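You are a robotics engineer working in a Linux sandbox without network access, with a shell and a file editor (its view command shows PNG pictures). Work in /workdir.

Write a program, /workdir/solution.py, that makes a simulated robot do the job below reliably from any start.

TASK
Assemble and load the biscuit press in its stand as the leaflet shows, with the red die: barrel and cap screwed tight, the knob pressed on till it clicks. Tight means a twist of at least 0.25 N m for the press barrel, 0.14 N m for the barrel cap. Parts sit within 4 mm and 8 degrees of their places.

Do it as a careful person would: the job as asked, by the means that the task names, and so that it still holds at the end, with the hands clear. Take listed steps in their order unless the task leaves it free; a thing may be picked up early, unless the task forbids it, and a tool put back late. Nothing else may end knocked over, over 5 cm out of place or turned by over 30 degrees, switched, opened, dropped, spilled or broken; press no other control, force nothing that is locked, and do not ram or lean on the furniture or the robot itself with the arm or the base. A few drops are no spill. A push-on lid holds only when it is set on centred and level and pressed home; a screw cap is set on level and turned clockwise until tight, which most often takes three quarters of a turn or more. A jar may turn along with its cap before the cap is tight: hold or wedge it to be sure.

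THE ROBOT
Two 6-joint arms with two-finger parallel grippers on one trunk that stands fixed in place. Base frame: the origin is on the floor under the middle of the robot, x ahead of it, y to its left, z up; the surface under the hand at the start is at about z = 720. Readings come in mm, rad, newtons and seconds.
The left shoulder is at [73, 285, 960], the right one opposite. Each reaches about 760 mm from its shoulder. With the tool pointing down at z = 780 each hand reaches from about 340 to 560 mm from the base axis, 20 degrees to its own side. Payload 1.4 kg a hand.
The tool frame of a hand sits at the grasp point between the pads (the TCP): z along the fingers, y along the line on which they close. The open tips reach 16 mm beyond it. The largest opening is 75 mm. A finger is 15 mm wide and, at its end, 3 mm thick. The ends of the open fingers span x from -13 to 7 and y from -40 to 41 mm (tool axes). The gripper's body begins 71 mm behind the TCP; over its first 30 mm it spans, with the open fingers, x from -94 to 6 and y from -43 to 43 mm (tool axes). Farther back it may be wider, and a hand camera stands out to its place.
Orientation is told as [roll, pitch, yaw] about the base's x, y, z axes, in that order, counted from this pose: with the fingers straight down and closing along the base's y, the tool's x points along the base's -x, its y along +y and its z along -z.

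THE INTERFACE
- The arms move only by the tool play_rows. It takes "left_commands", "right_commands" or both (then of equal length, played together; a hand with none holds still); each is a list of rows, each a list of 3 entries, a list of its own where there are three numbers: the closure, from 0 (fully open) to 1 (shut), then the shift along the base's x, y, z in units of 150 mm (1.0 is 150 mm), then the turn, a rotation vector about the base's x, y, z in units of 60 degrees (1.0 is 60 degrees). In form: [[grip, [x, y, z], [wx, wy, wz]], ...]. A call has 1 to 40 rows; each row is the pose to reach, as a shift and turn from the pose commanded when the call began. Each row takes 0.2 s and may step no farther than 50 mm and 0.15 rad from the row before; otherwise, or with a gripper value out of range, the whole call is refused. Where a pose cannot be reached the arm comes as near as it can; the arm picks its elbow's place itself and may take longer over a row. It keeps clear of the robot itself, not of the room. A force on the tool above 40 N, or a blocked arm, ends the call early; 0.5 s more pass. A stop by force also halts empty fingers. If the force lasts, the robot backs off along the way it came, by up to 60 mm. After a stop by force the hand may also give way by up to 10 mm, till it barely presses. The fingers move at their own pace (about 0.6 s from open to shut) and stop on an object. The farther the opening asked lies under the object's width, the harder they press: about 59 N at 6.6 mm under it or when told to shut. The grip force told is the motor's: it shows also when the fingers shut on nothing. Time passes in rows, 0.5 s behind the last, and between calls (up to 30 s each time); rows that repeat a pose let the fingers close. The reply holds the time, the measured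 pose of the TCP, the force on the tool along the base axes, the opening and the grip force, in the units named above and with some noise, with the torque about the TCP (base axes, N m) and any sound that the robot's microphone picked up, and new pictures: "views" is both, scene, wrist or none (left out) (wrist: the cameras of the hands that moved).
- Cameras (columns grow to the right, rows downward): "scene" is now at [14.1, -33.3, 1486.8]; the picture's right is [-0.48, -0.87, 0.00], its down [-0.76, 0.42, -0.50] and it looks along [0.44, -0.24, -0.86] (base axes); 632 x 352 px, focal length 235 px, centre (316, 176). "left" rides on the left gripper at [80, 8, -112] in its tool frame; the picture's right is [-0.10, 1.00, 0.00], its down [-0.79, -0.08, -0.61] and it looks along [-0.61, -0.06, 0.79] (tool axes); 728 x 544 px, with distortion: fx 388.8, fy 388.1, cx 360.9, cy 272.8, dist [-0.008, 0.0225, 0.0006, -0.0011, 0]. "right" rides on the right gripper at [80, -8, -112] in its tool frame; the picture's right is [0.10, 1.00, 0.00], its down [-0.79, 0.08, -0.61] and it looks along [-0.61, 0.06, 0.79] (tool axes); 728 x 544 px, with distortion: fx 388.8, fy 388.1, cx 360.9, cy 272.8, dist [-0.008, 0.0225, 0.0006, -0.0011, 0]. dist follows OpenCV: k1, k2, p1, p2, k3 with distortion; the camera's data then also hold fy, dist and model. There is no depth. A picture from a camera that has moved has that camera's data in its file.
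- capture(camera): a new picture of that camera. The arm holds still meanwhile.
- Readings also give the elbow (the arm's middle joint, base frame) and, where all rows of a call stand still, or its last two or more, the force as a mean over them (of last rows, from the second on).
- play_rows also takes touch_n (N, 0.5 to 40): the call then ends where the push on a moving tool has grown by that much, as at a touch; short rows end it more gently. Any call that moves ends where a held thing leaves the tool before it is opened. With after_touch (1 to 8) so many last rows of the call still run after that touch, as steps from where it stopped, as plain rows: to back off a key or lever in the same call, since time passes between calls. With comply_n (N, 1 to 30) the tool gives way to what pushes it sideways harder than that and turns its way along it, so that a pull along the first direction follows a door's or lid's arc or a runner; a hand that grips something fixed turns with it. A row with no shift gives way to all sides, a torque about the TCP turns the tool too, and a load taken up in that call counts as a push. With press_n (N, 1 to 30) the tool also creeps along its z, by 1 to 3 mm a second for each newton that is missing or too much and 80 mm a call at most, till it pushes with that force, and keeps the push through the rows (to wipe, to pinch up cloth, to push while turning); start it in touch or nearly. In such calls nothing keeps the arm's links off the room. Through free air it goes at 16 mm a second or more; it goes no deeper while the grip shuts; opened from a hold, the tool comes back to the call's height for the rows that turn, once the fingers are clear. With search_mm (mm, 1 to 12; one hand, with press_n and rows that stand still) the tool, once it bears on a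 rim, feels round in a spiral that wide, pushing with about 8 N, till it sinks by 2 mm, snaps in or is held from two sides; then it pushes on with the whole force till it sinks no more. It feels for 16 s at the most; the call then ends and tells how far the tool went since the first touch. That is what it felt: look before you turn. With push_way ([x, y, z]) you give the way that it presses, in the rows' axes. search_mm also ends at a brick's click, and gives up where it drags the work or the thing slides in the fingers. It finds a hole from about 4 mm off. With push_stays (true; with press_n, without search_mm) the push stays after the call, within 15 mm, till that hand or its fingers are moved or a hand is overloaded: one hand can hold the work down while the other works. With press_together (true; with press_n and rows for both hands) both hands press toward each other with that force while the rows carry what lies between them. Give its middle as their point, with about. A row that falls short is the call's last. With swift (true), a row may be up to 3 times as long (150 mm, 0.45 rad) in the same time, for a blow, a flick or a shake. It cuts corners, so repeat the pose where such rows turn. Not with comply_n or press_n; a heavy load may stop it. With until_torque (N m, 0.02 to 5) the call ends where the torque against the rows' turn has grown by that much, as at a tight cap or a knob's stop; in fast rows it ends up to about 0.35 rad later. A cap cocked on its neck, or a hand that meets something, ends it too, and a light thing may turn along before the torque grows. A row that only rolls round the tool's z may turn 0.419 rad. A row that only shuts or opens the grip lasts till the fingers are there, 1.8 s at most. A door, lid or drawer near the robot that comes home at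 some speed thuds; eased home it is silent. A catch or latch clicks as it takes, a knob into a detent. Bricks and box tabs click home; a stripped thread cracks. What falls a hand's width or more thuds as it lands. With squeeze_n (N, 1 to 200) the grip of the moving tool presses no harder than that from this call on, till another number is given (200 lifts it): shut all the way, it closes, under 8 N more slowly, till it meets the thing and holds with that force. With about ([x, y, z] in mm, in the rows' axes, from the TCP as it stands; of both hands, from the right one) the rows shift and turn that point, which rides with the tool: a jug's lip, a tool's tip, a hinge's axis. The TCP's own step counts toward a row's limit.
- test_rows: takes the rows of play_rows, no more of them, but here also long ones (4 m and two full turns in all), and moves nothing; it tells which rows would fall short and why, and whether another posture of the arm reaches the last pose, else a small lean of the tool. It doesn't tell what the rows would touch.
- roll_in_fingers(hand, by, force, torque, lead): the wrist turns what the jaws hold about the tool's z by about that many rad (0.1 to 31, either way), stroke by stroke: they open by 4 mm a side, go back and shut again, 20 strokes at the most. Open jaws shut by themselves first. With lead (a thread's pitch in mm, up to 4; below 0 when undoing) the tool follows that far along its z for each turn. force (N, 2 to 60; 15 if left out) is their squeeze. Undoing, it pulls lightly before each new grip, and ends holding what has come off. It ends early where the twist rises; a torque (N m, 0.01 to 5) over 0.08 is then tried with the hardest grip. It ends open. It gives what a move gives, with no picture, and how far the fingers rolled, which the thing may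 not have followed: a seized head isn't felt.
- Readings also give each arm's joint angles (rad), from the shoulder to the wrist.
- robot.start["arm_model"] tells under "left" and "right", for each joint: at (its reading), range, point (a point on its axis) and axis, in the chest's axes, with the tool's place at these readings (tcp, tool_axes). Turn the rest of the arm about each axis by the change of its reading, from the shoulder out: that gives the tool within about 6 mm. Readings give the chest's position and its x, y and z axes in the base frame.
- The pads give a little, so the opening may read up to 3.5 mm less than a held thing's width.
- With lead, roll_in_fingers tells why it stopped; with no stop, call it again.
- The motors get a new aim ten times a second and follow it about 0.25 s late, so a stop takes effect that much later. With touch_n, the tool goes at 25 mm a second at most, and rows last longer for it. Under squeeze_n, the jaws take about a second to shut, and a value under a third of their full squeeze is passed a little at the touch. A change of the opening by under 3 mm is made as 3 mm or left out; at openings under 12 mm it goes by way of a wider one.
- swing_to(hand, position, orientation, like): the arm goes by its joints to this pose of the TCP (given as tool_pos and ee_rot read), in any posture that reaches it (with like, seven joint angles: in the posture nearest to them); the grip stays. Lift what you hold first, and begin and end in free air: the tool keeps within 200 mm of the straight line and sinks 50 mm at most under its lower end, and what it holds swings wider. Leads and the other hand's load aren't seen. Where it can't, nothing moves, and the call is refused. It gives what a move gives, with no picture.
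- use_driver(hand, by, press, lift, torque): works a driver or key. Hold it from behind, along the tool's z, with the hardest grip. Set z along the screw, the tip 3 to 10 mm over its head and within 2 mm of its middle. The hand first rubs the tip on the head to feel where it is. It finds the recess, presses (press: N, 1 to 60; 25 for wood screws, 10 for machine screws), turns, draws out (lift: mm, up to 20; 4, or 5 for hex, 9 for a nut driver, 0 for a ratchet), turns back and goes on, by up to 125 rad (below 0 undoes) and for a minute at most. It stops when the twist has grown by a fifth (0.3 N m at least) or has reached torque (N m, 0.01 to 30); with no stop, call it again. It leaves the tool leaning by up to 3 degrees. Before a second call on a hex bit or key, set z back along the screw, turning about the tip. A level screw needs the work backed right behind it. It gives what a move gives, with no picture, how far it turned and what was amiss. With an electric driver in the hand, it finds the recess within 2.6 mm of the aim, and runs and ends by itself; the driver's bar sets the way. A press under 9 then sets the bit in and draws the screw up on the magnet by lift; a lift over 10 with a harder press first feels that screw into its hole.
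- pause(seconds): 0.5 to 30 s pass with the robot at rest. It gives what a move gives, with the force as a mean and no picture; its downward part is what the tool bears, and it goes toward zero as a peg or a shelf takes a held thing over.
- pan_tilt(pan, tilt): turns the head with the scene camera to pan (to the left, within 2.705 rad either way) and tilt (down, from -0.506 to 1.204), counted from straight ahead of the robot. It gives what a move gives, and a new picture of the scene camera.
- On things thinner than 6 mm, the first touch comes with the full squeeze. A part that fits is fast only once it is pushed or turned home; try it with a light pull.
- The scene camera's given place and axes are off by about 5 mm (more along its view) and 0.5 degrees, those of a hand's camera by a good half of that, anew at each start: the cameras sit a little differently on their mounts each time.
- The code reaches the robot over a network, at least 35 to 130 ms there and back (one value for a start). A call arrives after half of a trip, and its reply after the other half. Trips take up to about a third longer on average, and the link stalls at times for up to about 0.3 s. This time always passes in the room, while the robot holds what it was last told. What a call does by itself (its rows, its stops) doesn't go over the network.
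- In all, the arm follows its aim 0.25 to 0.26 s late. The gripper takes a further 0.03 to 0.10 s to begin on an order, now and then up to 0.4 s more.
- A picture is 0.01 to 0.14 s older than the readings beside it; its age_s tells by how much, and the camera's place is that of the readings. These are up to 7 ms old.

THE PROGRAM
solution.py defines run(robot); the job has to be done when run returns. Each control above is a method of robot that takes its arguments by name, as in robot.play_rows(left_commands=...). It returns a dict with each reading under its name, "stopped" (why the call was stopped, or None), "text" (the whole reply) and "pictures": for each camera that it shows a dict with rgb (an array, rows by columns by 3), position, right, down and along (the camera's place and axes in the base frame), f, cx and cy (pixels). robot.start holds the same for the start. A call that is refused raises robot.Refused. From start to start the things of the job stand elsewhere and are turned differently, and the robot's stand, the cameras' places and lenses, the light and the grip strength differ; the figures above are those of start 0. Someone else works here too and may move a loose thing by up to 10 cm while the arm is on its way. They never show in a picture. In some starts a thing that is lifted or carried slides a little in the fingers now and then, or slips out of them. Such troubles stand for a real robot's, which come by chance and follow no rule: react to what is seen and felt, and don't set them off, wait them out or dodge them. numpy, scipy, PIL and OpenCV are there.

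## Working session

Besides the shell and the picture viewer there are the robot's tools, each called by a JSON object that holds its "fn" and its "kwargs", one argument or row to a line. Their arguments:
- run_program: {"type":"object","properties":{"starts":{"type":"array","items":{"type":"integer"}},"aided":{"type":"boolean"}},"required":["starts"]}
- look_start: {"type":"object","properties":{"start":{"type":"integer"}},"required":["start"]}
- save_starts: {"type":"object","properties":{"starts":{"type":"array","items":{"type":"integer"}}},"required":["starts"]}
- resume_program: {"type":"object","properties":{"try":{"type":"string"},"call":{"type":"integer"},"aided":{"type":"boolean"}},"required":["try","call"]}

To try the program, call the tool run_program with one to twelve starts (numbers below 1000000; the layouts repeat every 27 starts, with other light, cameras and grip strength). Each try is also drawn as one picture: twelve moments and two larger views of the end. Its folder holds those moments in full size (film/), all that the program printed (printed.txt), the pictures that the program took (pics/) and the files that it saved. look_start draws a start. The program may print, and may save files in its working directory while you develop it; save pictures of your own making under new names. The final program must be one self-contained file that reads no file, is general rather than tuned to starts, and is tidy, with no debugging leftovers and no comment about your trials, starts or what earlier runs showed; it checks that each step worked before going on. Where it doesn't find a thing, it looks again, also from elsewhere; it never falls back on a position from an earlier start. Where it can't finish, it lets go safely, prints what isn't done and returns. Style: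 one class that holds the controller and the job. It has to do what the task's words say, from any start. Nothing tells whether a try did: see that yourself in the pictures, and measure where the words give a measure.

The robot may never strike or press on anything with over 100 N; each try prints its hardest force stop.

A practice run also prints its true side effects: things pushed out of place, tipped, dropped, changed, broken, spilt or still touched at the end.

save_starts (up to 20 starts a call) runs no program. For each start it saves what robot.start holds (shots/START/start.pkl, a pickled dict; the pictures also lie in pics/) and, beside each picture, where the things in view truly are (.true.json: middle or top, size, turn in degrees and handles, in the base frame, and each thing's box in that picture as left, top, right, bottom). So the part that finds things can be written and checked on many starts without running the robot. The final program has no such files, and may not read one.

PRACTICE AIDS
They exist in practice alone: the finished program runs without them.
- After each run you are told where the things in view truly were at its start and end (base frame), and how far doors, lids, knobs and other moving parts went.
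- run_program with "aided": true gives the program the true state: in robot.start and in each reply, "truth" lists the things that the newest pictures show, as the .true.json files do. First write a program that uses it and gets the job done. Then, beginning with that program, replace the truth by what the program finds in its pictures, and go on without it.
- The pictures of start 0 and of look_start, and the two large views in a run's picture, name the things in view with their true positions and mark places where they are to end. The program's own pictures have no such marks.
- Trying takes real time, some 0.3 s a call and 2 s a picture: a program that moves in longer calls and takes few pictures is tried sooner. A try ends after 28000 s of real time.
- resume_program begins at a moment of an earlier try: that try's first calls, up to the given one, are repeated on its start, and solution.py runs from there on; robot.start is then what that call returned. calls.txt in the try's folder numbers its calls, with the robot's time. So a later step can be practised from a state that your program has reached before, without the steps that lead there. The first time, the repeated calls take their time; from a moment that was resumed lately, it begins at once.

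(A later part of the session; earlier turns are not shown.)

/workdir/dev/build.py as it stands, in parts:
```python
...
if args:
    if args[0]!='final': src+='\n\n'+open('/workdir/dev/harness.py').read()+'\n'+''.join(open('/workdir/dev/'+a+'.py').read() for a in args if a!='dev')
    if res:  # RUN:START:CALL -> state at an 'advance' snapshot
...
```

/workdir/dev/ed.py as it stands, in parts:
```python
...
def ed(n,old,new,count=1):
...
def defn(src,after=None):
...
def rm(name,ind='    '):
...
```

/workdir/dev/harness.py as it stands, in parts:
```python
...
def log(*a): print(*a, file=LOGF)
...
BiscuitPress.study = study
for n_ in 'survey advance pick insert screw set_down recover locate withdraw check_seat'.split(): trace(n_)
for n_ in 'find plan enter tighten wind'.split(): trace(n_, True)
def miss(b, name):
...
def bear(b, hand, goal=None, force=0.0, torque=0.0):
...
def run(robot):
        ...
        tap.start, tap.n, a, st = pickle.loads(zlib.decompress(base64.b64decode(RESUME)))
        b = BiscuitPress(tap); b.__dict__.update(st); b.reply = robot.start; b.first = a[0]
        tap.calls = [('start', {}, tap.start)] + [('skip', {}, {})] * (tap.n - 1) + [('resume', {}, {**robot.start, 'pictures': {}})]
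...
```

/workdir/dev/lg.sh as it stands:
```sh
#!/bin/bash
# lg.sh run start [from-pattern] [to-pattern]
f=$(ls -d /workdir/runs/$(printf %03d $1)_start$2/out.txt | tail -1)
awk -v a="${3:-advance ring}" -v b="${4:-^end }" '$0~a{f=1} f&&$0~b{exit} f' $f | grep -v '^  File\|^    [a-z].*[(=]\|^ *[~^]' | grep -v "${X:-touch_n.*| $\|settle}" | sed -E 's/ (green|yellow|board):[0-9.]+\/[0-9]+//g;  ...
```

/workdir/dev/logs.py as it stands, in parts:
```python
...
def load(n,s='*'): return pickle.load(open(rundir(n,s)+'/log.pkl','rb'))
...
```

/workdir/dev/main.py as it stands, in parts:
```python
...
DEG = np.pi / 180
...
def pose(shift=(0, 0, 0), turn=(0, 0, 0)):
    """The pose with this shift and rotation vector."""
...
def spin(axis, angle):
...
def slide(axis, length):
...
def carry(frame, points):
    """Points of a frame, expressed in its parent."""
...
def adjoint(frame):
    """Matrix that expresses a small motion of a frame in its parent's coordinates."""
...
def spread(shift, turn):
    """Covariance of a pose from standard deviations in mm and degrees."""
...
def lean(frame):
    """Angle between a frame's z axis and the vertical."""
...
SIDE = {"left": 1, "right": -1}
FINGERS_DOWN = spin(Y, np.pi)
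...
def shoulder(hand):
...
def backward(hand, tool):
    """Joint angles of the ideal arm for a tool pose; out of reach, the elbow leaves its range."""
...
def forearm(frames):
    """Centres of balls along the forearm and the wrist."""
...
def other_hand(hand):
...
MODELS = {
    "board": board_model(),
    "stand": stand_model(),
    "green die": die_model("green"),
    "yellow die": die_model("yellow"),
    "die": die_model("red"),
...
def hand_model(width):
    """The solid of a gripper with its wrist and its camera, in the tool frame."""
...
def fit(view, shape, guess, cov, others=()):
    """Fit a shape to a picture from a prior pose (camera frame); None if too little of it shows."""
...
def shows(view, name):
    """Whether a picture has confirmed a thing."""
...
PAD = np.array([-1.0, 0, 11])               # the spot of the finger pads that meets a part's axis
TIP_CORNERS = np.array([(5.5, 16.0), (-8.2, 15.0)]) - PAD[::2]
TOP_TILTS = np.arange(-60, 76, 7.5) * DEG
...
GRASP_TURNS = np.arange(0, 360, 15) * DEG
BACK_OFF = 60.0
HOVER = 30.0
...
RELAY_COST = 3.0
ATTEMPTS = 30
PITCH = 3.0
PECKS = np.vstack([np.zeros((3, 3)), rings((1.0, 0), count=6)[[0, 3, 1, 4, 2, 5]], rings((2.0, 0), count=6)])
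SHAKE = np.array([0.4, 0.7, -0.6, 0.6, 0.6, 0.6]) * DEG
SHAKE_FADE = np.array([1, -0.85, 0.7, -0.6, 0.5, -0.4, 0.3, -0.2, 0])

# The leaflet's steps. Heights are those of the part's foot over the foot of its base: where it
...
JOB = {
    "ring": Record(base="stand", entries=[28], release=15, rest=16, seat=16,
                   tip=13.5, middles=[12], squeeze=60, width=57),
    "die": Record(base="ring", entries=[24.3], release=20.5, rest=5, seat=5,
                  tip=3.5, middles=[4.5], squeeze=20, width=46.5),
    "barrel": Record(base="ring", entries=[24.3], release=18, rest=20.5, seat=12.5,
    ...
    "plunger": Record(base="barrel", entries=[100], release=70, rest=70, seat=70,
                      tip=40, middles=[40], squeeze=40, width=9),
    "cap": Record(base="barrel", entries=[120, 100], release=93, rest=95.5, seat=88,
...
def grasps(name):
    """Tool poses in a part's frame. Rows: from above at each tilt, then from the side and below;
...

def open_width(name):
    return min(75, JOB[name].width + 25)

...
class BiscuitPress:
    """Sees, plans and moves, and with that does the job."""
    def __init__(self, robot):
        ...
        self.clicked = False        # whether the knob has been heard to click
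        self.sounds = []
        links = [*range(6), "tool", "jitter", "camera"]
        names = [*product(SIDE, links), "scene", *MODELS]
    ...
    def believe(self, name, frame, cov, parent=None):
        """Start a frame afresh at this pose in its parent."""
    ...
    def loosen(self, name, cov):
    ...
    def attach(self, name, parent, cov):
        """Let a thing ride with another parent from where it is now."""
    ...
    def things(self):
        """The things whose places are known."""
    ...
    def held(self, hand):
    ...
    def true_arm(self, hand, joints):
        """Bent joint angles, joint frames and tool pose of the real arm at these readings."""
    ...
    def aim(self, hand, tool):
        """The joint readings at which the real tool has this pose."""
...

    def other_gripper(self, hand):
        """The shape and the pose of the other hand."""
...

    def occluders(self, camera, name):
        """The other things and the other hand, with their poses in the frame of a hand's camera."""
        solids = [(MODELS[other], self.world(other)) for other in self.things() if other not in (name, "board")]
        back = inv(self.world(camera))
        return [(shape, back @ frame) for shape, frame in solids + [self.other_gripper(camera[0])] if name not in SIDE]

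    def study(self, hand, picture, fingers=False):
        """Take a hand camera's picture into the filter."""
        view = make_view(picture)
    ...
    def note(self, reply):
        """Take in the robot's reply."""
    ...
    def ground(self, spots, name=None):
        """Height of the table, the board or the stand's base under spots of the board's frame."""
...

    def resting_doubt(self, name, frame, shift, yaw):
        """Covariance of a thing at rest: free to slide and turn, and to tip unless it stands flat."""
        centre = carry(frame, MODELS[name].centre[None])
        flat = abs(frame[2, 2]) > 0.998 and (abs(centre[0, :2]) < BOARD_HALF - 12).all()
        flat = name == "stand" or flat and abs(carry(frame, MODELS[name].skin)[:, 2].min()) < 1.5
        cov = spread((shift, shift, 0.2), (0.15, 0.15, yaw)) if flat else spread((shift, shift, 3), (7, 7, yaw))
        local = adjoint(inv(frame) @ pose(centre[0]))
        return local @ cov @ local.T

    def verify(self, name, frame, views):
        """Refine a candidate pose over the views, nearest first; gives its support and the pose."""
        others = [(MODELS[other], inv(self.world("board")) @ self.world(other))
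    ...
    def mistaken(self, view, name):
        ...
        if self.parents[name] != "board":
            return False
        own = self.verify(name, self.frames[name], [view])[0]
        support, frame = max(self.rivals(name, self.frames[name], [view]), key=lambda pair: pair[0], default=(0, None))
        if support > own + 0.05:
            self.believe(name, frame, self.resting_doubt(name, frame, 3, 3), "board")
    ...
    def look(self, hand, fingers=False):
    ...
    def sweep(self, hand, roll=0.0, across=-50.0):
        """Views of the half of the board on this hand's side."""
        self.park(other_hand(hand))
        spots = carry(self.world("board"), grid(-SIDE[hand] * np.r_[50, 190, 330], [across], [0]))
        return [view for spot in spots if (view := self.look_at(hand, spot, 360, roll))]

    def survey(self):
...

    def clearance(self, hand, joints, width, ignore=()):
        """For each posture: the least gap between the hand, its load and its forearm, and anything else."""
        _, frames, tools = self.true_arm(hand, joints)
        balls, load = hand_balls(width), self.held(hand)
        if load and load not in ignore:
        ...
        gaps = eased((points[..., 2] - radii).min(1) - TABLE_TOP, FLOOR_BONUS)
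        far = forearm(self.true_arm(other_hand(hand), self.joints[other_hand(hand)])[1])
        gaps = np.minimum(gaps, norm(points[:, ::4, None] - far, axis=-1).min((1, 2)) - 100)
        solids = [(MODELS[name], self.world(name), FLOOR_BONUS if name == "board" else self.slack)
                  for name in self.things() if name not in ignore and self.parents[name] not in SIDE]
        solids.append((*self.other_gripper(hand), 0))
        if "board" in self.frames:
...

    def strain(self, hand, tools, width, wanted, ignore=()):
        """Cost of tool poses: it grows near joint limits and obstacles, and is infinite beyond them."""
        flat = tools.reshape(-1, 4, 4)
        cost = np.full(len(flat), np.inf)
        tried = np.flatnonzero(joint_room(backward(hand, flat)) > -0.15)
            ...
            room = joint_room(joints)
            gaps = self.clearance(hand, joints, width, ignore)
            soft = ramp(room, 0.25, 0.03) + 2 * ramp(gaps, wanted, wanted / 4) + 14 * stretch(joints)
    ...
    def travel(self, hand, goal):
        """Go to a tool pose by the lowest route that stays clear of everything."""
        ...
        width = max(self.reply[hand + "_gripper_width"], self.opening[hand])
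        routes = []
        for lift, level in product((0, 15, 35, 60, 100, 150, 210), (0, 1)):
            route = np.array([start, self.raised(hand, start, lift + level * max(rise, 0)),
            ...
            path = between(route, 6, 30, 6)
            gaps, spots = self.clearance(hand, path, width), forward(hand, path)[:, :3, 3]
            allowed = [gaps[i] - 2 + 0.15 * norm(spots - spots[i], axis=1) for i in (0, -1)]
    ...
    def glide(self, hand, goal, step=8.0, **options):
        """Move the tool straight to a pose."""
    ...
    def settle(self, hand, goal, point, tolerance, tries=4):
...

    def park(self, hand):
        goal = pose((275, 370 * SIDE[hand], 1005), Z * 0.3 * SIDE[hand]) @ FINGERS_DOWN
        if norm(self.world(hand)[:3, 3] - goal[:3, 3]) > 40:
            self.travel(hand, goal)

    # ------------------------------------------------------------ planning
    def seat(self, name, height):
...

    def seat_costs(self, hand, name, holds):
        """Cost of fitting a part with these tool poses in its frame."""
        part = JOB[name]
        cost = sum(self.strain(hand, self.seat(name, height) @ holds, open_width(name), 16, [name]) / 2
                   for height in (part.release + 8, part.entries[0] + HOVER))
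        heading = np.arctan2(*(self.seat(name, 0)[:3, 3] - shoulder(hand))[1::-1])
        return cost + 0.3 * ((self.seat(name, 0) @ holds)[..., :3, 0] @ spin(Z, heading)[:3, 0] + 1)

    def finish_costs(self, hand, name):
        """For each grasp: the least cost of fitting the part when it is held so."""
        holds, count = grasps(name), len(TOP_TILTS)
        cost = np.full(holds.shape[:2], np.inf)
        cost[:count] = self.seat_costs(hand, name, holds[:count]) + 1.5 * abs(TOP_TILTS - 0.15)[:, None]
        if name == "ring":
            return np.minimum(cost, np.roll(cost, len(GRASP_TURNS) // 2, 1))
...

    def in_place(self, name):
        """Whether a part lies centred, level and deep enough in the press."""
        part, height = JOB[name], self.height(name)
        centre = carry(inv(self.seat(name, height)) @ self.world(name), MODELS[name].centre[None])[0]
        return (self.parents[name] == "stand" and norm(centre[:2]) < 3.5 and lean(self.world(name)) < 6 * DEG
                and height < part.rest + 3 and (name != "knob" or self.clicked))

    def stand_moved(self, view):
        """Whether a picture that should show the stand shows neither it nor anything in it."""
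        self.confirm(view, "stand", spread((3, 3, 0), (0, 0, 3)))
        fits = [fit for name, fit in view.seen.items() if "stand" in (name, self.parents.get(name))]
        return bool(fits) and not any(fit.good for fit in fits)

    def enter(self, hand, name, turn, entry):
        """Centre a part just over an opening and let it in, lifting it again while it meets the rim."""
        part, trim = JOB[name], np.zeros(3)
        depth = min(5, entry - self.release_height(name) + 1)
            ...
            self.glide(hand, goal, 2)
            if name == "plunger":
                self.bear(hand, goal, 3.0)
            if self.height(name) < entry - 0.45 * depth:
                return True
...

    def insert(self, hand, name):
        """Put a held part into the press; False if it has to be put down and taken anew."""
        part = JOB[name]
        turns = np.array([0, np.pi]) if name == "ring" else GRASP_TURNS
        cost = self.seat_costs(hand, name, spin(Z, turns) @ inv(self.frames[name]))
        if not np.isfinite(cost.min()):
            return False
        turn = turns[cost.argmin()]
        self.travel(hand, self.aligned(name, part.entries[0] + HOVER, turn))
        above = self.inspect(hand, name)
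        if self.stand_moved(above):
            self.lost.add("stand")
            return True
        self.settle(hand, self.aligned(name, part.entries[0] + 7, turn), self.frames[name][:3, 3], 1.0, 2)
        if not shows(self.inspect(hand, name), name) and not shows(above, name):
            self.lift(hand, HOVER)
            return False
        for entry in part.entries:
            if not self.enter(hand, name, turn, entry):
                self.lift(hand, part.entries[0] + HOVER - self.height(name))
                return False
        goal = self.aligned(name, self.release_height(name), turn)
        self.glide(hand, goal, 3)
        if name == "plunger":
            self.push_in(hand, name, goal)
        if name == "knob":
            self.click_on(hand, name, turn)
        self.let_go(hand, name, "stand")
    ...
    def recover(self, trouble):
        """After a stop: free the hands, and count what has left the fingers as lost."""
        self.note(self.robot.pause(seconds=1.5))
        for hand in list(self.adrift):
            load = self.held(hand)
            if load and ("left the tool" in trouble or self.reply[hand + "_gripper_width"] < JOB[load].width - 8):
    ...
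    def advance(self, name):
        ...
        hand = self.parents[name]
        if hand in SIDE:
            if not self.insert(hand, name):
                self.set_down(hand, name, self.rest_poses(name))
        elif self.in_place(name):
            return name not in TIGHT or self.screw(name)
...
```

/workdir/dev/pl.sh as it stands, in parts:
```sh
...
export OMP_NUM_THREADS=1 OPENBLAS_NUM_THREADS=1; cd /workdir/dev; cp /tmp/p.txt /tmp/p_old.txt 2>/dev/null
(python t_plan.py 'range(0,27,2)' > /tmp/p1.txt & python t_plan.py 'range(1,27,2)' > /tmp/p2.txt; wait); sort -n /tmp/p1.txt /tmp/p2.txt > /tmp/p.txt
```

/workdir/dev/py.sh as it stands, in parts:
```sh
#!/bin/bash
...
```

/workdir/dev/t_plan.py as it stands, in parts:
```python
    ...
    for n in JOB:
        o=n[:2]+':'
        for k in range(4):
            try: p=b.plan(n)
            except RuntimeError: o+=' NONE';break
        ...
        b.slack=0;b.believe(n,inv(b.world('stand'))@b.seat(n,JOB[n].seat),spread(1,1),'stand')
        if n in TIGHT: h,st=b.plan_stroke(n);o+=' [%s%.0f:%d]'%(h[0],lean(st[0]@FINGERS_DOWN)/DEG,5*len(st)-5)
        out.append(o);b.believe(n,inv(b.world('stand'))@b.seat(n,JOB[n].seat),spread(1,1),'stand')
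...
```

```bash
cd /workdir/dev; cp -r src /tmp/src_c6a; ./py.sh <<'E'
from ed import *
ed(4,'''ATTEMPTS = 30
PITCH = 3.0
''','''ATTEMPTS = 30
PITCH = 3.0
RAISED = 86.5             # height of the plunger in the barrel while the knob is pressed on
BRACE_PAD = np.array([-1.0, 0, 13])         # the spot of the pads that meets its rod meanwhile
BRACE_TILTS = np.array([85, 81]) * DEG
''')
ed(4,"tip=40, middles=[40], squeeze=40, width=9","tip=46, middles=[40], squeeze=40, width=9")
ed(4,'''        self.sounds = []
''','''        self.bracing = None         # the hand that holds the plunger's rod from the side
        self.sounds = []
''')
ed(4,'''def open_width(name):''','''def parking(hand):
    return pose((275, 370 * SIDE[hand], 1005), Z * 0.3 * SIDE[hand]) @ FINGERS_DOWN


def open_width(name):''')
rm('other_gripper')
defn('''
    def occluders(self, camera, name):
        """The other things and the other hand, with their poses in the frame of a hand's camera."""
        solids = [(MODELS[other], self.world(other)) for other in self.things() if other not in (name, "board")]
        other, back = other_hand(camera[0]), inv(self.world(camera))
        solids.append((hand_model(round(self.reply[other + "_gripper_width"])), self.world(other)))
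        return [(shape, back @ frame) for shape, frame in solids if name not in SIDE]
''')
ed(6,'''    def clearance(self, hand, joints, width, ignore=()):
        """For each posture: the least gap between the hand, its load and its forearm, and anything else."""
        _, frames, tools = self.true_arm(hand, joints)
''','''    def clearance(self, hand, joints, width, beside, ignore=()):
        """For each posture: the least gap between the hand, its load and its forearm, and anything else.

        beside gives the posture and the opening of the other hand.
        """
        _, frames, tools = self.true_arm(hand, joints)
        _, far_frames, far_tool = self.true_arm(other_hand(hand), beside[0])
''')
ed(6,'''        far = forearm(self.true_arm(other_hand(hand), self.joints[other_hand(hand)])[1])
        gaps = np.minimum(gaps, norm(points[:, ::4, None] - far, axis=-1).min((1, 2)) - 100)
''','''        gaps = np.minimum(gaps, norm(points[:, ::4, None] - forearm(far_frames), axis=-1).min((1, 2)) - 100)
''')
ed(6,"solids.append((*self.other_gripper(hand), 0))","solids.append((hand_model(round(beside[1])), far_tool, 0))")
ed(6,'''    def strain(self, hand, tools, width, wanted, ignore=()):
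        """Cost of tool poses: it grows near joint limits and obstacles, and is infinite beyond them."""
        flat = tools.reshape(-1, 4, 4)
''','''    def strain(self, hand, tools, width, wanted, ignore=(), beside=None):
        """Cost of tool poses: it grows near joint limits and obstacles, and is infinite beyond them."""
        beside = beside or (backward(other_hand(hand), parking(other_hand(hand))), 75)
        flat = tools.reshape(-1, 4, 4)
''')
ed(6,"gaps = self.clearance(hand, joints, width, ignore)","gaps = self.clearance(hand, joints, width, beside, ignore)")
ed(6,'''        routes = []
''','''        beside = self.joints[other_hand(hand)], self.reply[other_hand(hand) + "_gripper_width"]
        routes = []
''')
ed(6,"self.clearance(hand, path, width)","self.clearance(hand, path, width, beside)")
defn('''
    def park(self, hand):
        if norm((self.world(hand) - parking(hand))[:3, 3]) > 40:
            self.travel(hand, parking(hand))
''')
defn('''
    def seat_costs(self, hand, name, holds):
        """Cost of fitting a part with these tool poses in its frame; for the knob, the other hand braces."""
        part, other, beside, cost = JOB[name], other_hand(hand), None, 0.0
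        if name == "knob" and not self.clicked:
            cost, hold = self.plan_brace(other)
            beside = self.aim(other, self.collar() @ hold), JOB["plunger"].width
        for height in (part.release + 8, part.entries[0] + HOVER):
            cost = cost + self.strain(hand, self.seat(name, height) @ holds, open_width(name), 16, [name], beside) / 2
        heading = np.arctan2(*(self.seat(name, 0)[:3, 3] - shoulder(hand))[1::-1])
        return cost + 0.3 * ((self.seat(name, 0) @ holds)[..., :3, 0] @ spin(Z, heading)[:3, 0] + 1)
''')
defn('''
    def top_costs(self, hand, name):
        """Cost of each grasp from above of a part that is in the press."""
        return self.seat_costs(hand, name, grasps(name)[:len(TOP_TILTS)]) + 1.5 * abs(TOP_TILTS - 0.15)[:, None]
''','seat_costs')
ed(7,'''        holds, count = grasps(name), len(TOP_TILTS)
        cost = np.full(holds.shape[:2], np.inf)
        cost[:count] = self.seat_costs(hand, name, holds[:count]) + 1.5 * abs(TOP_TILTS - 0.15)[:, None]
''','''        cost = np.full(grasps(name).shape[:2], np.inf)
        cost[:len(TOP_TILTS)] = self.top_costs(hand, name)
''')
defn('''
    def collar(self):
        """An upright pose where the plunger's rod leaves the cap."""
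        return self.seat("knob", self.height("cap") + 2 * MODELS["cap"].centre[2] - self.height("plunger"))
''','seat')
defn('''
    def plan_brace(self, hand):
        """The cost and the tool pose, from the collar, of pinching the rod from the side while lying on the cap."""
        tilted = spin(Y, -BRACE_TILTS) @ FINGERS_DOWN @ pose(-BRACE_PAD)
        drops = -carry(tilted, np.insert(TIP_CORNERS + PAD[::2], 1, 0, 1))[..., 2].min(1)
        holds = (spin(Z, GRASP_TURNS) @ (slide(Z, drops) @ tilted)[:, None]).reshape(-1, 4, 4)
        tools = self.collar() @ holds
        cost = sum(self.strain(hand, tools @ slide(Z, -back), open_width("plunger"), 16, JOB) for back in (0, BACK_OFF))
        cost += 0.4 * abs(backward(hand, tools)[:, 4]) + 8 * (lean(holds) - np.pi / 2)
        return cost.min(), holds[cost.argmin()]
''','plan_stroke')
defn('''
    def resting_doubt(self, name, frame, shift, yaw):
        """Covariance of a thing at rest: free to slide and turn, and to tip unless it lies flat."""
        shape = MODELS[name]
        skin, centre = carry(frame, shape.skin), carry(frame, shape.centre[None])
        gaps = skin[:, 2].min() - self.ground((skin + centre) / 2, name)
        flat = abs(gaps).max() < 1.5 and abs(lean(frame) / DEG - shape.rests).min() < 3.6
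        rise, tip = (3, 7) if not flat and name != "stand" else (0.2, 0.15) if abs(frame[2, 2]) > 0.9 else (0.5, 1)
        local = adjoint(inv(frame) @ pose(centre[0]))
        return local @ spread((shift, shift, rise), (tip, tip, yaw)) @ local.T
''')
defn('''
    def in_place(self, name):
        """Whether a part lies centred, level and deep enough in the press."""
        if self.parents[name] != "stand" or name == "knob" and not self.clicked:
            return False
        height = self.height(name)
        centre = carry(inv(self.seat(name, height)) @ self.world(name), MODELS[name].centre[None])[0]
        return name == "dough" or (norm(centre[:2]) < 3.5 and lean(self.world(name)) < 6 * DEG
                                   and height < JOB[name].rest + 3)
''')
ed(8,'''            if name == "plunger":
                self.bear(hand, goal, 3.0)
''','''            if name in ("plunger", "knob"):
                self.bear(hand, goal, 3.0)
''')
defn('''
    def insert(self, hand, name):
        """Put a held part into the press; False if it has to be put down and taken anew."""
        part = JOB[name]
        turns = np.array([0, np.pi]) if name == "ring" else GRASP_TURNS
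        cost = self.seat_costs(hand, name, spin(Z, turns) @ inv(self.frames[name]))
        if not np.isfinite(cost.min()):
            return False
        if name == "knob" and not self.brace(other_hand(hand)):
            return True
        turn = turns[cost.argmin()]
        self.travel(hand, self.aligned(name, part.entries[0] + HOVER, turn))
        above = self.inspect(hand, name)
        if self.stand_moved(above):
            return True
        self.settle(hand, self.aligned(name, part.entries[0] + 7, turn), self.frames[name][:3, 3], 1.0, 2)
        fitted = ((shows(self.inspect(hand, name), name) or shows(above, name))
                  and all(self.enter(hand, name, turn, entry) for entry in part.entries)
                  and self.send_home(hand, name, self.aligned(name, self.release_height(name), turn)))
        if not fitted:
            self.glide(hand, self.aligned(name, part.entries[0] + HOVER, turn))
            return False
        self.let_go(hand, name, "stand")
        self.unbrace()
        self.check_seat(hand, name, part.rest, turn)
        return True
''')
rm('push_in');rm('click_on')
defn('''
    def send_home(self, hand, name, goal):
        """Lower a part that has entered to where it is let go; False if the knob does not click."""
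        if name == "knob":
            return self.click_on(hand)
        if name == "plunger":
            self.shove(hand, goal)
        else:
            self.glide(hand, goal, 3)
        return True
''','insert')
defn('''
    def shove(self, hand, goal):
        """Move the tool up or down to a pose against the plunger's friction."""
        way = np.sign((self.world(hand) - goal)[2, 3])
        self.glide(hand, goal, 3)
        for force in np.arange(1.5, 11, 1.5):
            if way * (self.world(hand) - goal)[2, 3] > 0.6:
                self.bear(hand, goal, way * force)
''','send_home')
defn('''
    def click_on(self, hand):
        """Press the knob ever harder; tells whether it has clicked."""
        self.sounds.clear()
        for force in np.arange(4, 36, 2.5):
            try:
                self.bear(hand, None, force)
            except InterruptedError:
                break
            if self.sounds:
                break
        self.clicked = any(word in str(self.sounds) for word in ("click", "snap"))
        if self.clicked:
            self.attach("knob", "stand", spread(1.5, 1.5))
        return self.clicked
''','shove')
defn('''
    def brace(self, hand):
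        """Pinch the raised plunger's rod from the side and lie on the cap, so that no push reaches the dough."""
        hold = self.plan_brace(hand)[1]
        self.park(other_hand(hand))
        self.opening[hand] = open_width("plunger")
        self.travel(hand, slide(Z, 10) @ self.collar() @ hold @ slide(Z, -BACK_OFF))
        self.bracing = hand
        for back in (35, 0):
            self.loosen("plunger", spread((0.3, 0.3, 3), 0.3))
            if self.stand_moved(self.look(hand)):
                return False
            goal = slide(Z, 8) @ self.collar() @ hold @ slide(Z, -back)
            self.glide(hand, goal, 10)
            self.settle(hand, goal, BRACE_PAD, 1.5, 2)
        self.look(hand)
        self.settle(hand, slide(Z, 4) @ self.collar() @ hold, BRACE_PAD, 0.7)
        self.bear(hand, self.collar() @ hold, 1.5)
        return self.clasp(hand, "plunger", 60) and self.height("plunger") > RAISED - 2
''','click_on')
defn('''
    def unbrace(self):
        """Take away the hand that holds the plunger's rod, if one does."""
        hand, self.bracing = self.bracing, None
        if hand:
            self.release(hand, "knob")
            self.glide(hand, slide(Z, 8) @ self.world(hand) @ slide(Z, -BACK_OFF))
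            self.park(hand)
''','brace')
defn('''
    def plunger_offset(self):
        """How far the plunger has to rise: clear of the dough for the knob, and back once that is on."""
        self.clicked &= self.parents["knob"] == "stand"
        if self.clicked:
            self.believe("plunger", self.frames["knob"] @ slide(Z, -JOB["knob"].seat), spread(0.3, 0.3), "stand")
        return (JOB["plunger"].seat if self.clicked else RAISED) - self.height("plunger")
''','unbrace')
defn('''
    def shift_plunger(self):
        """Slide the plunger to where it has to be, by its rod or by the knob."""
        name = "knob" if self.clicked else "plunger"
        costs = {hand: self.top_costs(hand, name) for hand in SIDE if not self.held(hand)}
        hand = min(costs, key=lambda hand: costs[hand].min())
        if not np.isfinite(costs[hand].min()):
            raise RuntimeError("the plunger is out of reach")
        hold = grasps(name)[np.unravel_index(costs[hand].argmin(), costs[hand].shape)]
        self.hover(hand, name, hold)
        if self.stand_moved(self.look(hand)):
            return
        if self.reach_down(hand, name, hold, 40):
            start = self.world(hand)
            self.shove(hand, slide(Z, self.plunger_offset()) @ start)
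            self.frames["plunger"] = slide(Z, (self.world(hand) - start)[2, 3]) @ self.frames["plunger"]
        self.let_go(hand, name)
        self.check_seat(hand, name, JOB[name].seat if self.clicked else self.height(name))
''','plunger_offset')
defn('''
    def hover(self, hand, name, hold):
        """Bring an open hand over a part in the press."""
        self.park(other_hand(hand))
        self.opening[hand] = open_width(name)
        self.travel(hand, self.seat(name, self.height(name) + HOVER) @ hold)
''','loaded')
defn('''
    def reach_down(self, hand, name, hold, squeeze):
        """Grip a part that is in the press."""
        goal = self.seat(name, self.height(name)) @ hold
        self.glide(hand, goal, 6)
        self.settle(hand, goal, PAD, 0.8, 3)
        return self.clasp(hand, name, squeeze)
''','hover')
ed(8,'''        self.park(other_hand(hand))
        self.opening[hand] = open_width(name)
        self.travel(hand, self.seat(name, self.height(name) + HOVER) @ stroke[0])
''','''        self.hover(hand, name, stroke[0])
''')
ed(8,'''                self.lost.add("stand")
                return False
            axis, hold = self.seat(name, self.height(name)), straight if snug else stroke[0]
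            self.glide(hand, axis @ hold, 6)
            self.settle(hand, axis @ hold, PAD, 0.8, 3)
            if not self.clasp(hand, name, 60 if snug else 9):
''','''                return False
            axis, hold = self.seat(name, self.height(name)), straight if snug else stroke[0]
            if not self.reach_down(hand, name, hold, 60 if snug else 9):
''')
defn('''
    def stand_moved(self, view):
        """Whether a picture that should show the stand shows neither it nor anything in it; it is then lost."""
        self.confirm(view, "stand", spread((3, 3, 0), (0, 0, 3)))
        fits = [fit for name, fit in view.seen.items() if "stand" in (name, self.parents.get(name))]
        if fits and not any(fit.good for fit in fits):
            self.lost.add("stand")
        return "stand" in self.lost
''')
ed(8,'''        self.note(self.robot.pause(seconds=1.5))
''','''        self.note(self.robot.pause(seconds=1.5))
        self.unbrace()
''')
ed(8,'''        if hand in SIDE:
            if not self.insert(hand, name):
                self.set_down(hand, name, self.rest_poses(name))
''','''        if name == "knob" and abs(self.plunger_offset()) > 2:
            self.shift_plunger()
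        elif hand in SIDE:
            keep = self.insert(hand, name)
            self.unbrace()
            if not keep:
                self.set_down(hand, name, self.rest_poses(name))
''')
s=open('harness.py').read()
s=s.replace("withdraw check_seat'","withdraw check_seat shift_plunger'").replace("'find plan enter tighten wind'","'find plan enter tighten wind brace click_on'")
s=s.replace("b = BiscuitPress(tap); b.__dict__.update(st)","b = BiscuitPress(tap); b.__dict__.update(st)")
open('harness.py','w').write(s)
s=open('t_plan.py').read()
s=s.replace("        o=n[:2]+':'\n","        o=n[:2]+':'\n        if n=='knob': b.frames['plunger']=slide(Z,16.5)@b.frames['plunger']\n")
open('t_plan.py','w').write(s)
E
python build.py dev 20:3:368; grep -n "other_gripper" src/* *.py | head
```

```text
resume /workdir/runs/020_start3 368 ('knob',)
```

{"fn": "resume_program", "kwargs": {
  "try": "020_start3",
  "call": 368,
  "aided": true
}}

```text
start 3: the program ran to its end; ended at 1005 s after 60 calls; force stops 0; side effects: none; picture: runs/021_start3/film.png
truly, at the start (base frame, mm): press stand middle [419.0, -108.0, 744.0], turned -92.0 degrees; winged nose ring middle [374.0, 34.0, 742.0], turned -125.0 degrees; flower die middle [345.0, 208.0, 734.0], turned 113.0 degrees; dough log middle [429.0, -336.0, 765.0], turned -103.0 degrees; plunger middle [348.0, -222.0, 763.0], turned -124.0 degrees; press barrel middle [532.0, -6.0, 757.0], turned 60.0 degrees; barrel cap middle [525.0, -241.0, 739.0], turned 9.0 degrees; plunger knob middle [551.0, -126.0, 744.0], turned -156.0 degrees; clover die middle [452.0, 156.0, 734.0], turned -92.0 degrees; ring die middle [531.0, 129.0, 734.0], turned -92.0 degrees; white prep board middle [439.0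, -109.0, 725.0], turned -92.0 degrees; pasta roller crank middle [753.0, -345.0, 928.0], turned to -0.0 degrees (shut 0.0, open 360.0); cooking apple middle [371.0, -624.0, 666.0], turned -8.0 degrees; biscuit press leaflet middle [766.0, -27.0, 1005.0], turned -88.0 degrees
truly, at the end (base frame, mm): press stand middle [419.0, -108.0, 744.0], turned -92.0 degrees; winged nose ring middle [420.0, -108.0, 758.0], turned -93.0 degrees; plunger middle [420.0, -108.0, 862.0], turned 139.0 degrees; press barrel middle [420.0, -108.0, 809.0], turned 38.0 degrees; barrel cap middle [420.0, -108.0, 857.0], turned -120.0 degrees; plunger knob middle [420.0, -108.0, 898.0], turned -104.0 degrees; sugared doughnut middle [428.0, -669.0, 888.0]; clover die middle [452.0, 156.0, 734.0], turned -92.0 degrees; sugared doughnut middle [520.0, -671.0, 888.0]; white prep board middle [439.0, -109.0, 725.0], turned -92.0 degrees; doughnut tray middle [475.0, -730.0, 878.0], turned -90.0 degrees; cooking apple middle [371.0, -624.0, 666.0], turned -8.0 degrees; ring die middle [531.0, 129.0, 734.0], turned -92.0 degrees
truly, parts that move: pasta roller crank turns from 0 (shut) to 360 (open) degrees: -0 at the start, -0 to -0 on the way, -0 at the end; cooking apple basket slides from 0 (shut) to 250 (open) mm: 0 at the start, 0 to 0 on the way, 0 at the end
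```

```bash
cd /workdir/dev; W=270 ./lg.sh 21 3 'advance knob'; python build.py dev 20:8:410
```

```text
#368 t887 advance knob
#368 t887 shift_plunger
   #371 look right stand:0.69/5 knob:0.90/0 cap:0.85/1 barrel:0.76/1 ring:0.79/1 plunger:0.65/0
   #375 right 1 {'squeeze_n': 40} F [-3.6, -3.4, 0.5] M [0.01, -0.04, 0.0] w 9.0 34.9 | 
      #377 bear -1.5 0.00 F [4.0, 2.0, -0.6] M [-0.03, 0.05, 0.03] off [ 0.3 -0.1 -0.2] [-0.1 -0.1 -0.1] z 907.4 dyaw 0.27  st[419 -108 744 y-92 t0] kn[551 -126 744 y-156 t0] pl[419 -108 878 y141 t0]
#380 t907 check_seat right plunger 86.30
   #381 look right stand:0.64/0 knob:0.91/0 cap:0.91/0 barrel:0.80/0 ring:0.80/0 plunger:0.64/1
#381 t908 advance knob
#381 t908 plan knob -> R{hand=right cost=2.35 spot=None} 0.2s
#381 t908 pick knob R{hand=right cost=2.35 spot=None}
   #383 look right stand:0.78/1 knob:0.75/0 barrel:0.75/5 ring:0.81/1
   #385 look right stand:0.97/1 knob:0.83/0 ring:0.92/0
   #387 look right stand:0.95/4 knob:0.80/0
   #389 right 1 {'squeeze_n': 60} F [1.1, -0.1, 0.7] M [-0.01, 0.02, 0.03] w 34.6 50.6 | 
   #391 look right stand:0.96/2 knob:0.81/0 ring:0.87/1
#391 t924 advance knob
#391 t924 insert right knob
   #394 look left cap:0.66/2 barrel:0.80/2 plunger:0.70/1
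   #397 look left cap:0.69/4 barrel:0.86/1 plunger:0.72/0
   #400 look left cap:0.85/2 barrel:0.80/1 plunger:0.75/0
      #404 bear 1.5 0.00 F [-0.1, 0.8, 1.5] M [-0.02, -0.05, -0.03] off [0.1 0.1 0.8] [ 0.  -0.1  0. ] z 874.2 dyaw 0.08  st[419 -108 744 y-92 t0] kn[289 -366 986 y155 t15] pl[419 -108 879 y141 t0]
   #405 left 1 {'squeeze_n': 60} F [-0.5, -0.1, 1.6] M [-0.02, 0.03, 0.04] w 8.6 49.7 | 
#405 t956 brace left -> True 46.1s
   #407 look right stand:0.75/1 knob:0.82/0 cap:0.71/2 barrel:0.73/1 ring:0.75/0 plunger:0.44/6
   #410 look right stand:0.77/1 knob:0.84/0 cap:0.76/2 barrel:0.78/1 ring:0.74/0 plunger:0.72/2
      #413 bear 3.0 0.00 F [0.2, -0.1, 0.5] M [0.02, -0.01, 0.01] off [-0.9 -0.6 -3.4] [-0.3  0.5  0. ] z 938.4 dyaw -0.14  st[419 -108 744 y-92 t0] kn[419 -108 922 y-102 t1] pl[420 -108 878 y141 t0]
#413 t975 enter right knob 2.62 66.30 -> True 16.9s
      #414 bear 4.0 0.00 F [-0.1, -0.8, 0.4] M [0.01, -0.04, 0.02] off [-0.1  0.1 -6.9] [-0.3  0.5  0. ] z 931.5 dyaw 0.04  st[419 -108 744 y-92 t0] kn[420 -108 915 y-102 t1] pl[420 -108 878 y141 t0]
      #415 bear 6.5 0.00 F [-0.8, -0.8, 4.7] M [0.0, -0.04, 0.02] off [ 0.1  0.4 -1.1] [-0.   0.2  0.1] z 930.4 dyaw 0.10  st[419 -108 744 y-92 t0] kn[420 -108 915 y-102 t1] pl[420 -108 878 y141 t0]
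      #416 bear 9.0 0.00 F [-0.7, 0.1, 8.3] M [-0.01, 0.0, 0.02] off [ 0.3 -0.  -0.6] [-0.1  0.1 -0.1] z 929.8 dyaw -0.08  st[419 -108 744 y-92 t0] kn[420 -108 915 y-102 t1] pl[420 -108 878 y141 t0]
      #417 bear 11.5 0.00 F [-0.8, 0.6, 10.1] M [0.06, -0.01, 0.0] off [-0.1 -0.2 -0.4] [-0.1  0.2  0.1] z 929.4 dyaw 0.11  st[419 -108 744 y-92 t0] kn[420 -108 915 y-102 t1] pl[420 -108 878 y141 t0]
      #418 bear 14.0 0.00 F [-0.3, 1.0, 12.5] M [0.05, -0.02, -0.06] off [ 0.1 -0.2 -0.5] [-0.2  0.1 -0.1] z 929.0 dyaw -0.10  st[419 -108 744 y-92 t0] kn[420 -108 915 y-102 t1] pl[420 -108 878 y141 t0]
   #419 heard: snap
      #419 bear 16.5 0.00 F [-1.1, -0.2, 13.7] M [0.07, -0.15, -0.02] off [ 0.1  0.2 -1.3] [0.  0.1 0. ] z 927.7 dyaw 0.01 snap st[419 -108 744 y-92 t0] kn[420 -108 914 y-102 t1] pl[420 -108 878 y141 t1]
#419 t986 click_on right -> True 32.6s
#426 t999 check_seat right knob 54 2.62
   #427 look right stand:0.54/2 !knob:0.17/19 cap:0.65/0 barrel:0.76/0 ring:0.45/0 !plunger:0.03/0
#427 t1000 advance knob
   in_place knob True xy [0.1 1.9] h 54.0 lean 2.1 st[419 -108 744 y-92 t0] kn[420 -108 898 y-104 t0] pl[420 -108 862 y139 t0]
#427 t1000 withdraw
resume /workdir/runs/020_start8 410 ('knob',)
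```

View /workdir/runs/021_start3/film.png

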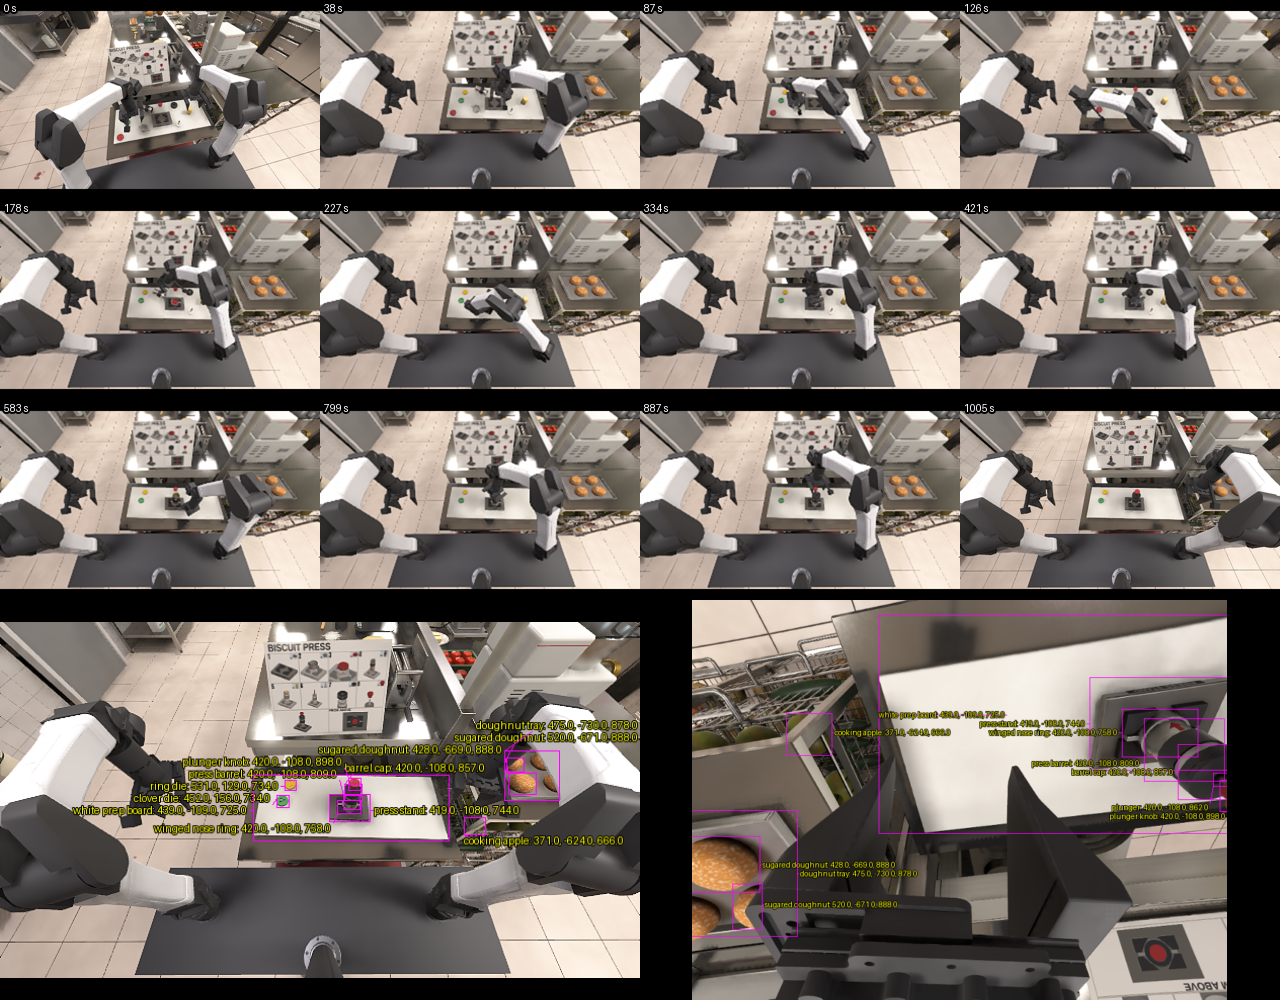

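```bash
cd /workdir/dev; ./py.sh <<'E'
from rl import *
import pickle
calls,snaps=pickle.load(open('/workdir/runs/021_start3/log.pkl','rb'))
for n in range(418,len(calls)):
    nm,k,r=calls[n];T={x['name']:x for x in r.get('truth',[])}
    h=next((a[:-9] for a in k if a.endswith('_commands')),None)
    print(n,nm,h,len(k.get(str(h)+'_commands',[])),'t%.1f'%r['t'],'L',r['left_tool_pos'],r['left_gripper_width'],'R',r['right_tool_pos'],r['right_gripper_width'],[T[x]['centre'] for x in('plunger','plunger knob') if x in T],r.get('heard'))
E
```

```text
418 play_rows right 6 t983.7 L [419.7, -94.6, 870.0] 8.6 R [419.0, -107.6, 930.8] 34.6 [[420.0, -108.0, 878.0], [420.0, -108.0, 915.0]] None
419 play_rows right 6 t985.5 L [419.7, -94.6, 870.0] 8.6 R [419.1, -107.4, 929.5] 34.6 [[420.0, -108.0, 878.0], [420.0, -108.0, 914.0]] snap
420 play_rows right 2 t986.5 L [419.7, -94.6, 870.1] 8.6 R [419.6, -106.4, 932.1] 34.6 [[420.0, -108.0, 878.0], [420.0, -108.0, 914.0]] None
421 play_rows right 1 t987.5 L [419.7, -94.6, 870.2] 8.6 R [419.5, -106.3, 932.2] 59.5 [[420.0, -108.0, 878.0], [420.0, -108.0, 914.0]] None
422 play_rows right 7 t989.5 L [419.7, -94.7, 870.2] 8.6 R [418.9, -107.1, 987.9] 59.5 [[420.0, -108.0, 878.0], [420.0, -108.0, 914.0]] None
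423 play_rows left 1 t990.3 L [420.5, -94.2, 871.1] 8.6 R [419.4, -107.2, 988.3] 59.5 [[420.0, -108.0, 878.0], [420.0, -108.0, 914.0]] None
424 play_rows left 1 t991.3 L [420.1, -94.0, 869.5] 59.4 R [419.4, -107.2, 988.4] 59.5 [[420.0, -108.0, 862.0], [420.0, -108.0, 898.0]] None
425 play_rows left 8 t993.5 L [407.3, -34.4, 882.6] 59.4 R [419.5, -107.4, 988.5] 59.5 [[420.0, -108.0, 862.0], [420.0, -108.0, 898.0]] None
426 play_rows left 26 t999.4 L [273.1, 371.5, 1003.0] 59.4 R [419.5, -107.3, 988.6] 59.5 [[420.0, -108.0, 862.0], [420.0, -108.0, 898.0]] None
427 play_rows right 1 t1000.1 L [273.2, 371.2, 1003.0] 59.4 R [419.5, -107.3, 988.7] 59.5 [[420.0, -108.0, 862.0], [420.0, -108.0, 898.0]] None
428 play_rows right 22 t1005.4 L [273.3, 371.2, 1003.1] 59.4 R [288.7, -368.8, 1003.6] 59.5 [[420.0, -108.0, 862.0], [420.0, -108.0, 898.0]] None
```

{"fn": "resume_program", "kwargs": {
  "try": "020_start8",
  "call": 410,
  "aided": true
}}

```text
start 8: the program ran to its end; ended at 1137 s after 65 calls; force stops 0; side effects: none; picture: runs/022_start8/film.png
truly, at the start (base frame, mm): press stand middle [369.0, 11.0, 744.0], turned -163.0 degrees; winged nose ring middle [366.0, 254.0, 742.0], turned 13.0 degrees; flower die middle [305.0, 160.0, 732.0], turned 155.0 degrees; dough log middle [518.0, 27.0, 765.0], turned 73.0 degrees; plunger middle [464.0, -298.0, 763.0], turned -101.0 degrees; press barrel middle [589.0, 55.0, 757.0], turned 6.0 degrees; barrel cap middle [387.0, -221.0, 739.0], turned -172.0 degrees; plunger knob middle [471.0, -124.0, 744.0], turned 84.0 degrees; white prep board middle [455.0, 0.0, 725.0], turned -90.0 degrees; clover die middle [460.0, 265.0, 734.0], turned -90.0 degrees; sugared doughnut middle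 [478.0, -569.0, 888.0]; ring die middle [540.0, 240.0, 734.0], turned -90.0 degrees; sugared doughnut middle [570.0, -571.0, 888.0]
truly, at the end (base frame, mm): press stand middle [369.0, 11.0, 744.0], turned -163.0 degrees; winged nose ring middle [369.0, 12.0, 758.0], turned 17.0 degrees; plunger middle [369.0, 11.0, 862.0], turned -62.0 degrees; press barrel middle [369.0, 12.0, 809.0], turned -34.0 degrees; barrel cap middle [369.0, 12.0, 857.0], turned 106.0 degrees; plunger knob middle [369.0, 11.0, 898.0], turned -146.0 degrees; clover die middle [460.0, 265.0, 734.0], turned -90.0 degrees; sugared doughnut middle [570.0, -571.0, 888.0]; doughnut tray middle [525.0, -630.0, 878.0], turned -90.0 degrees; ring die middle [540.0, 240.0, 734.0], turned -90.0 degrees; sugared doughnut middle [480.0, -688.0, 888.0]; cooking apple middle [421.0, -524.0, 666.0], turned -8.0 degrees; cooking apple middle [429.0, -617.0, 666.0], turned -29.0 degrees
truly, parts that move: pasta roller crank turns from 0 (shut) to 360 (open) degrees: -0 at the start, -0 to -0 on the way, -0 at the end; cooking apple basket slides from 0 (shut) to 250 (open) mm: 0 at the start, 0 to 0 on the way, 0 at the end
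```

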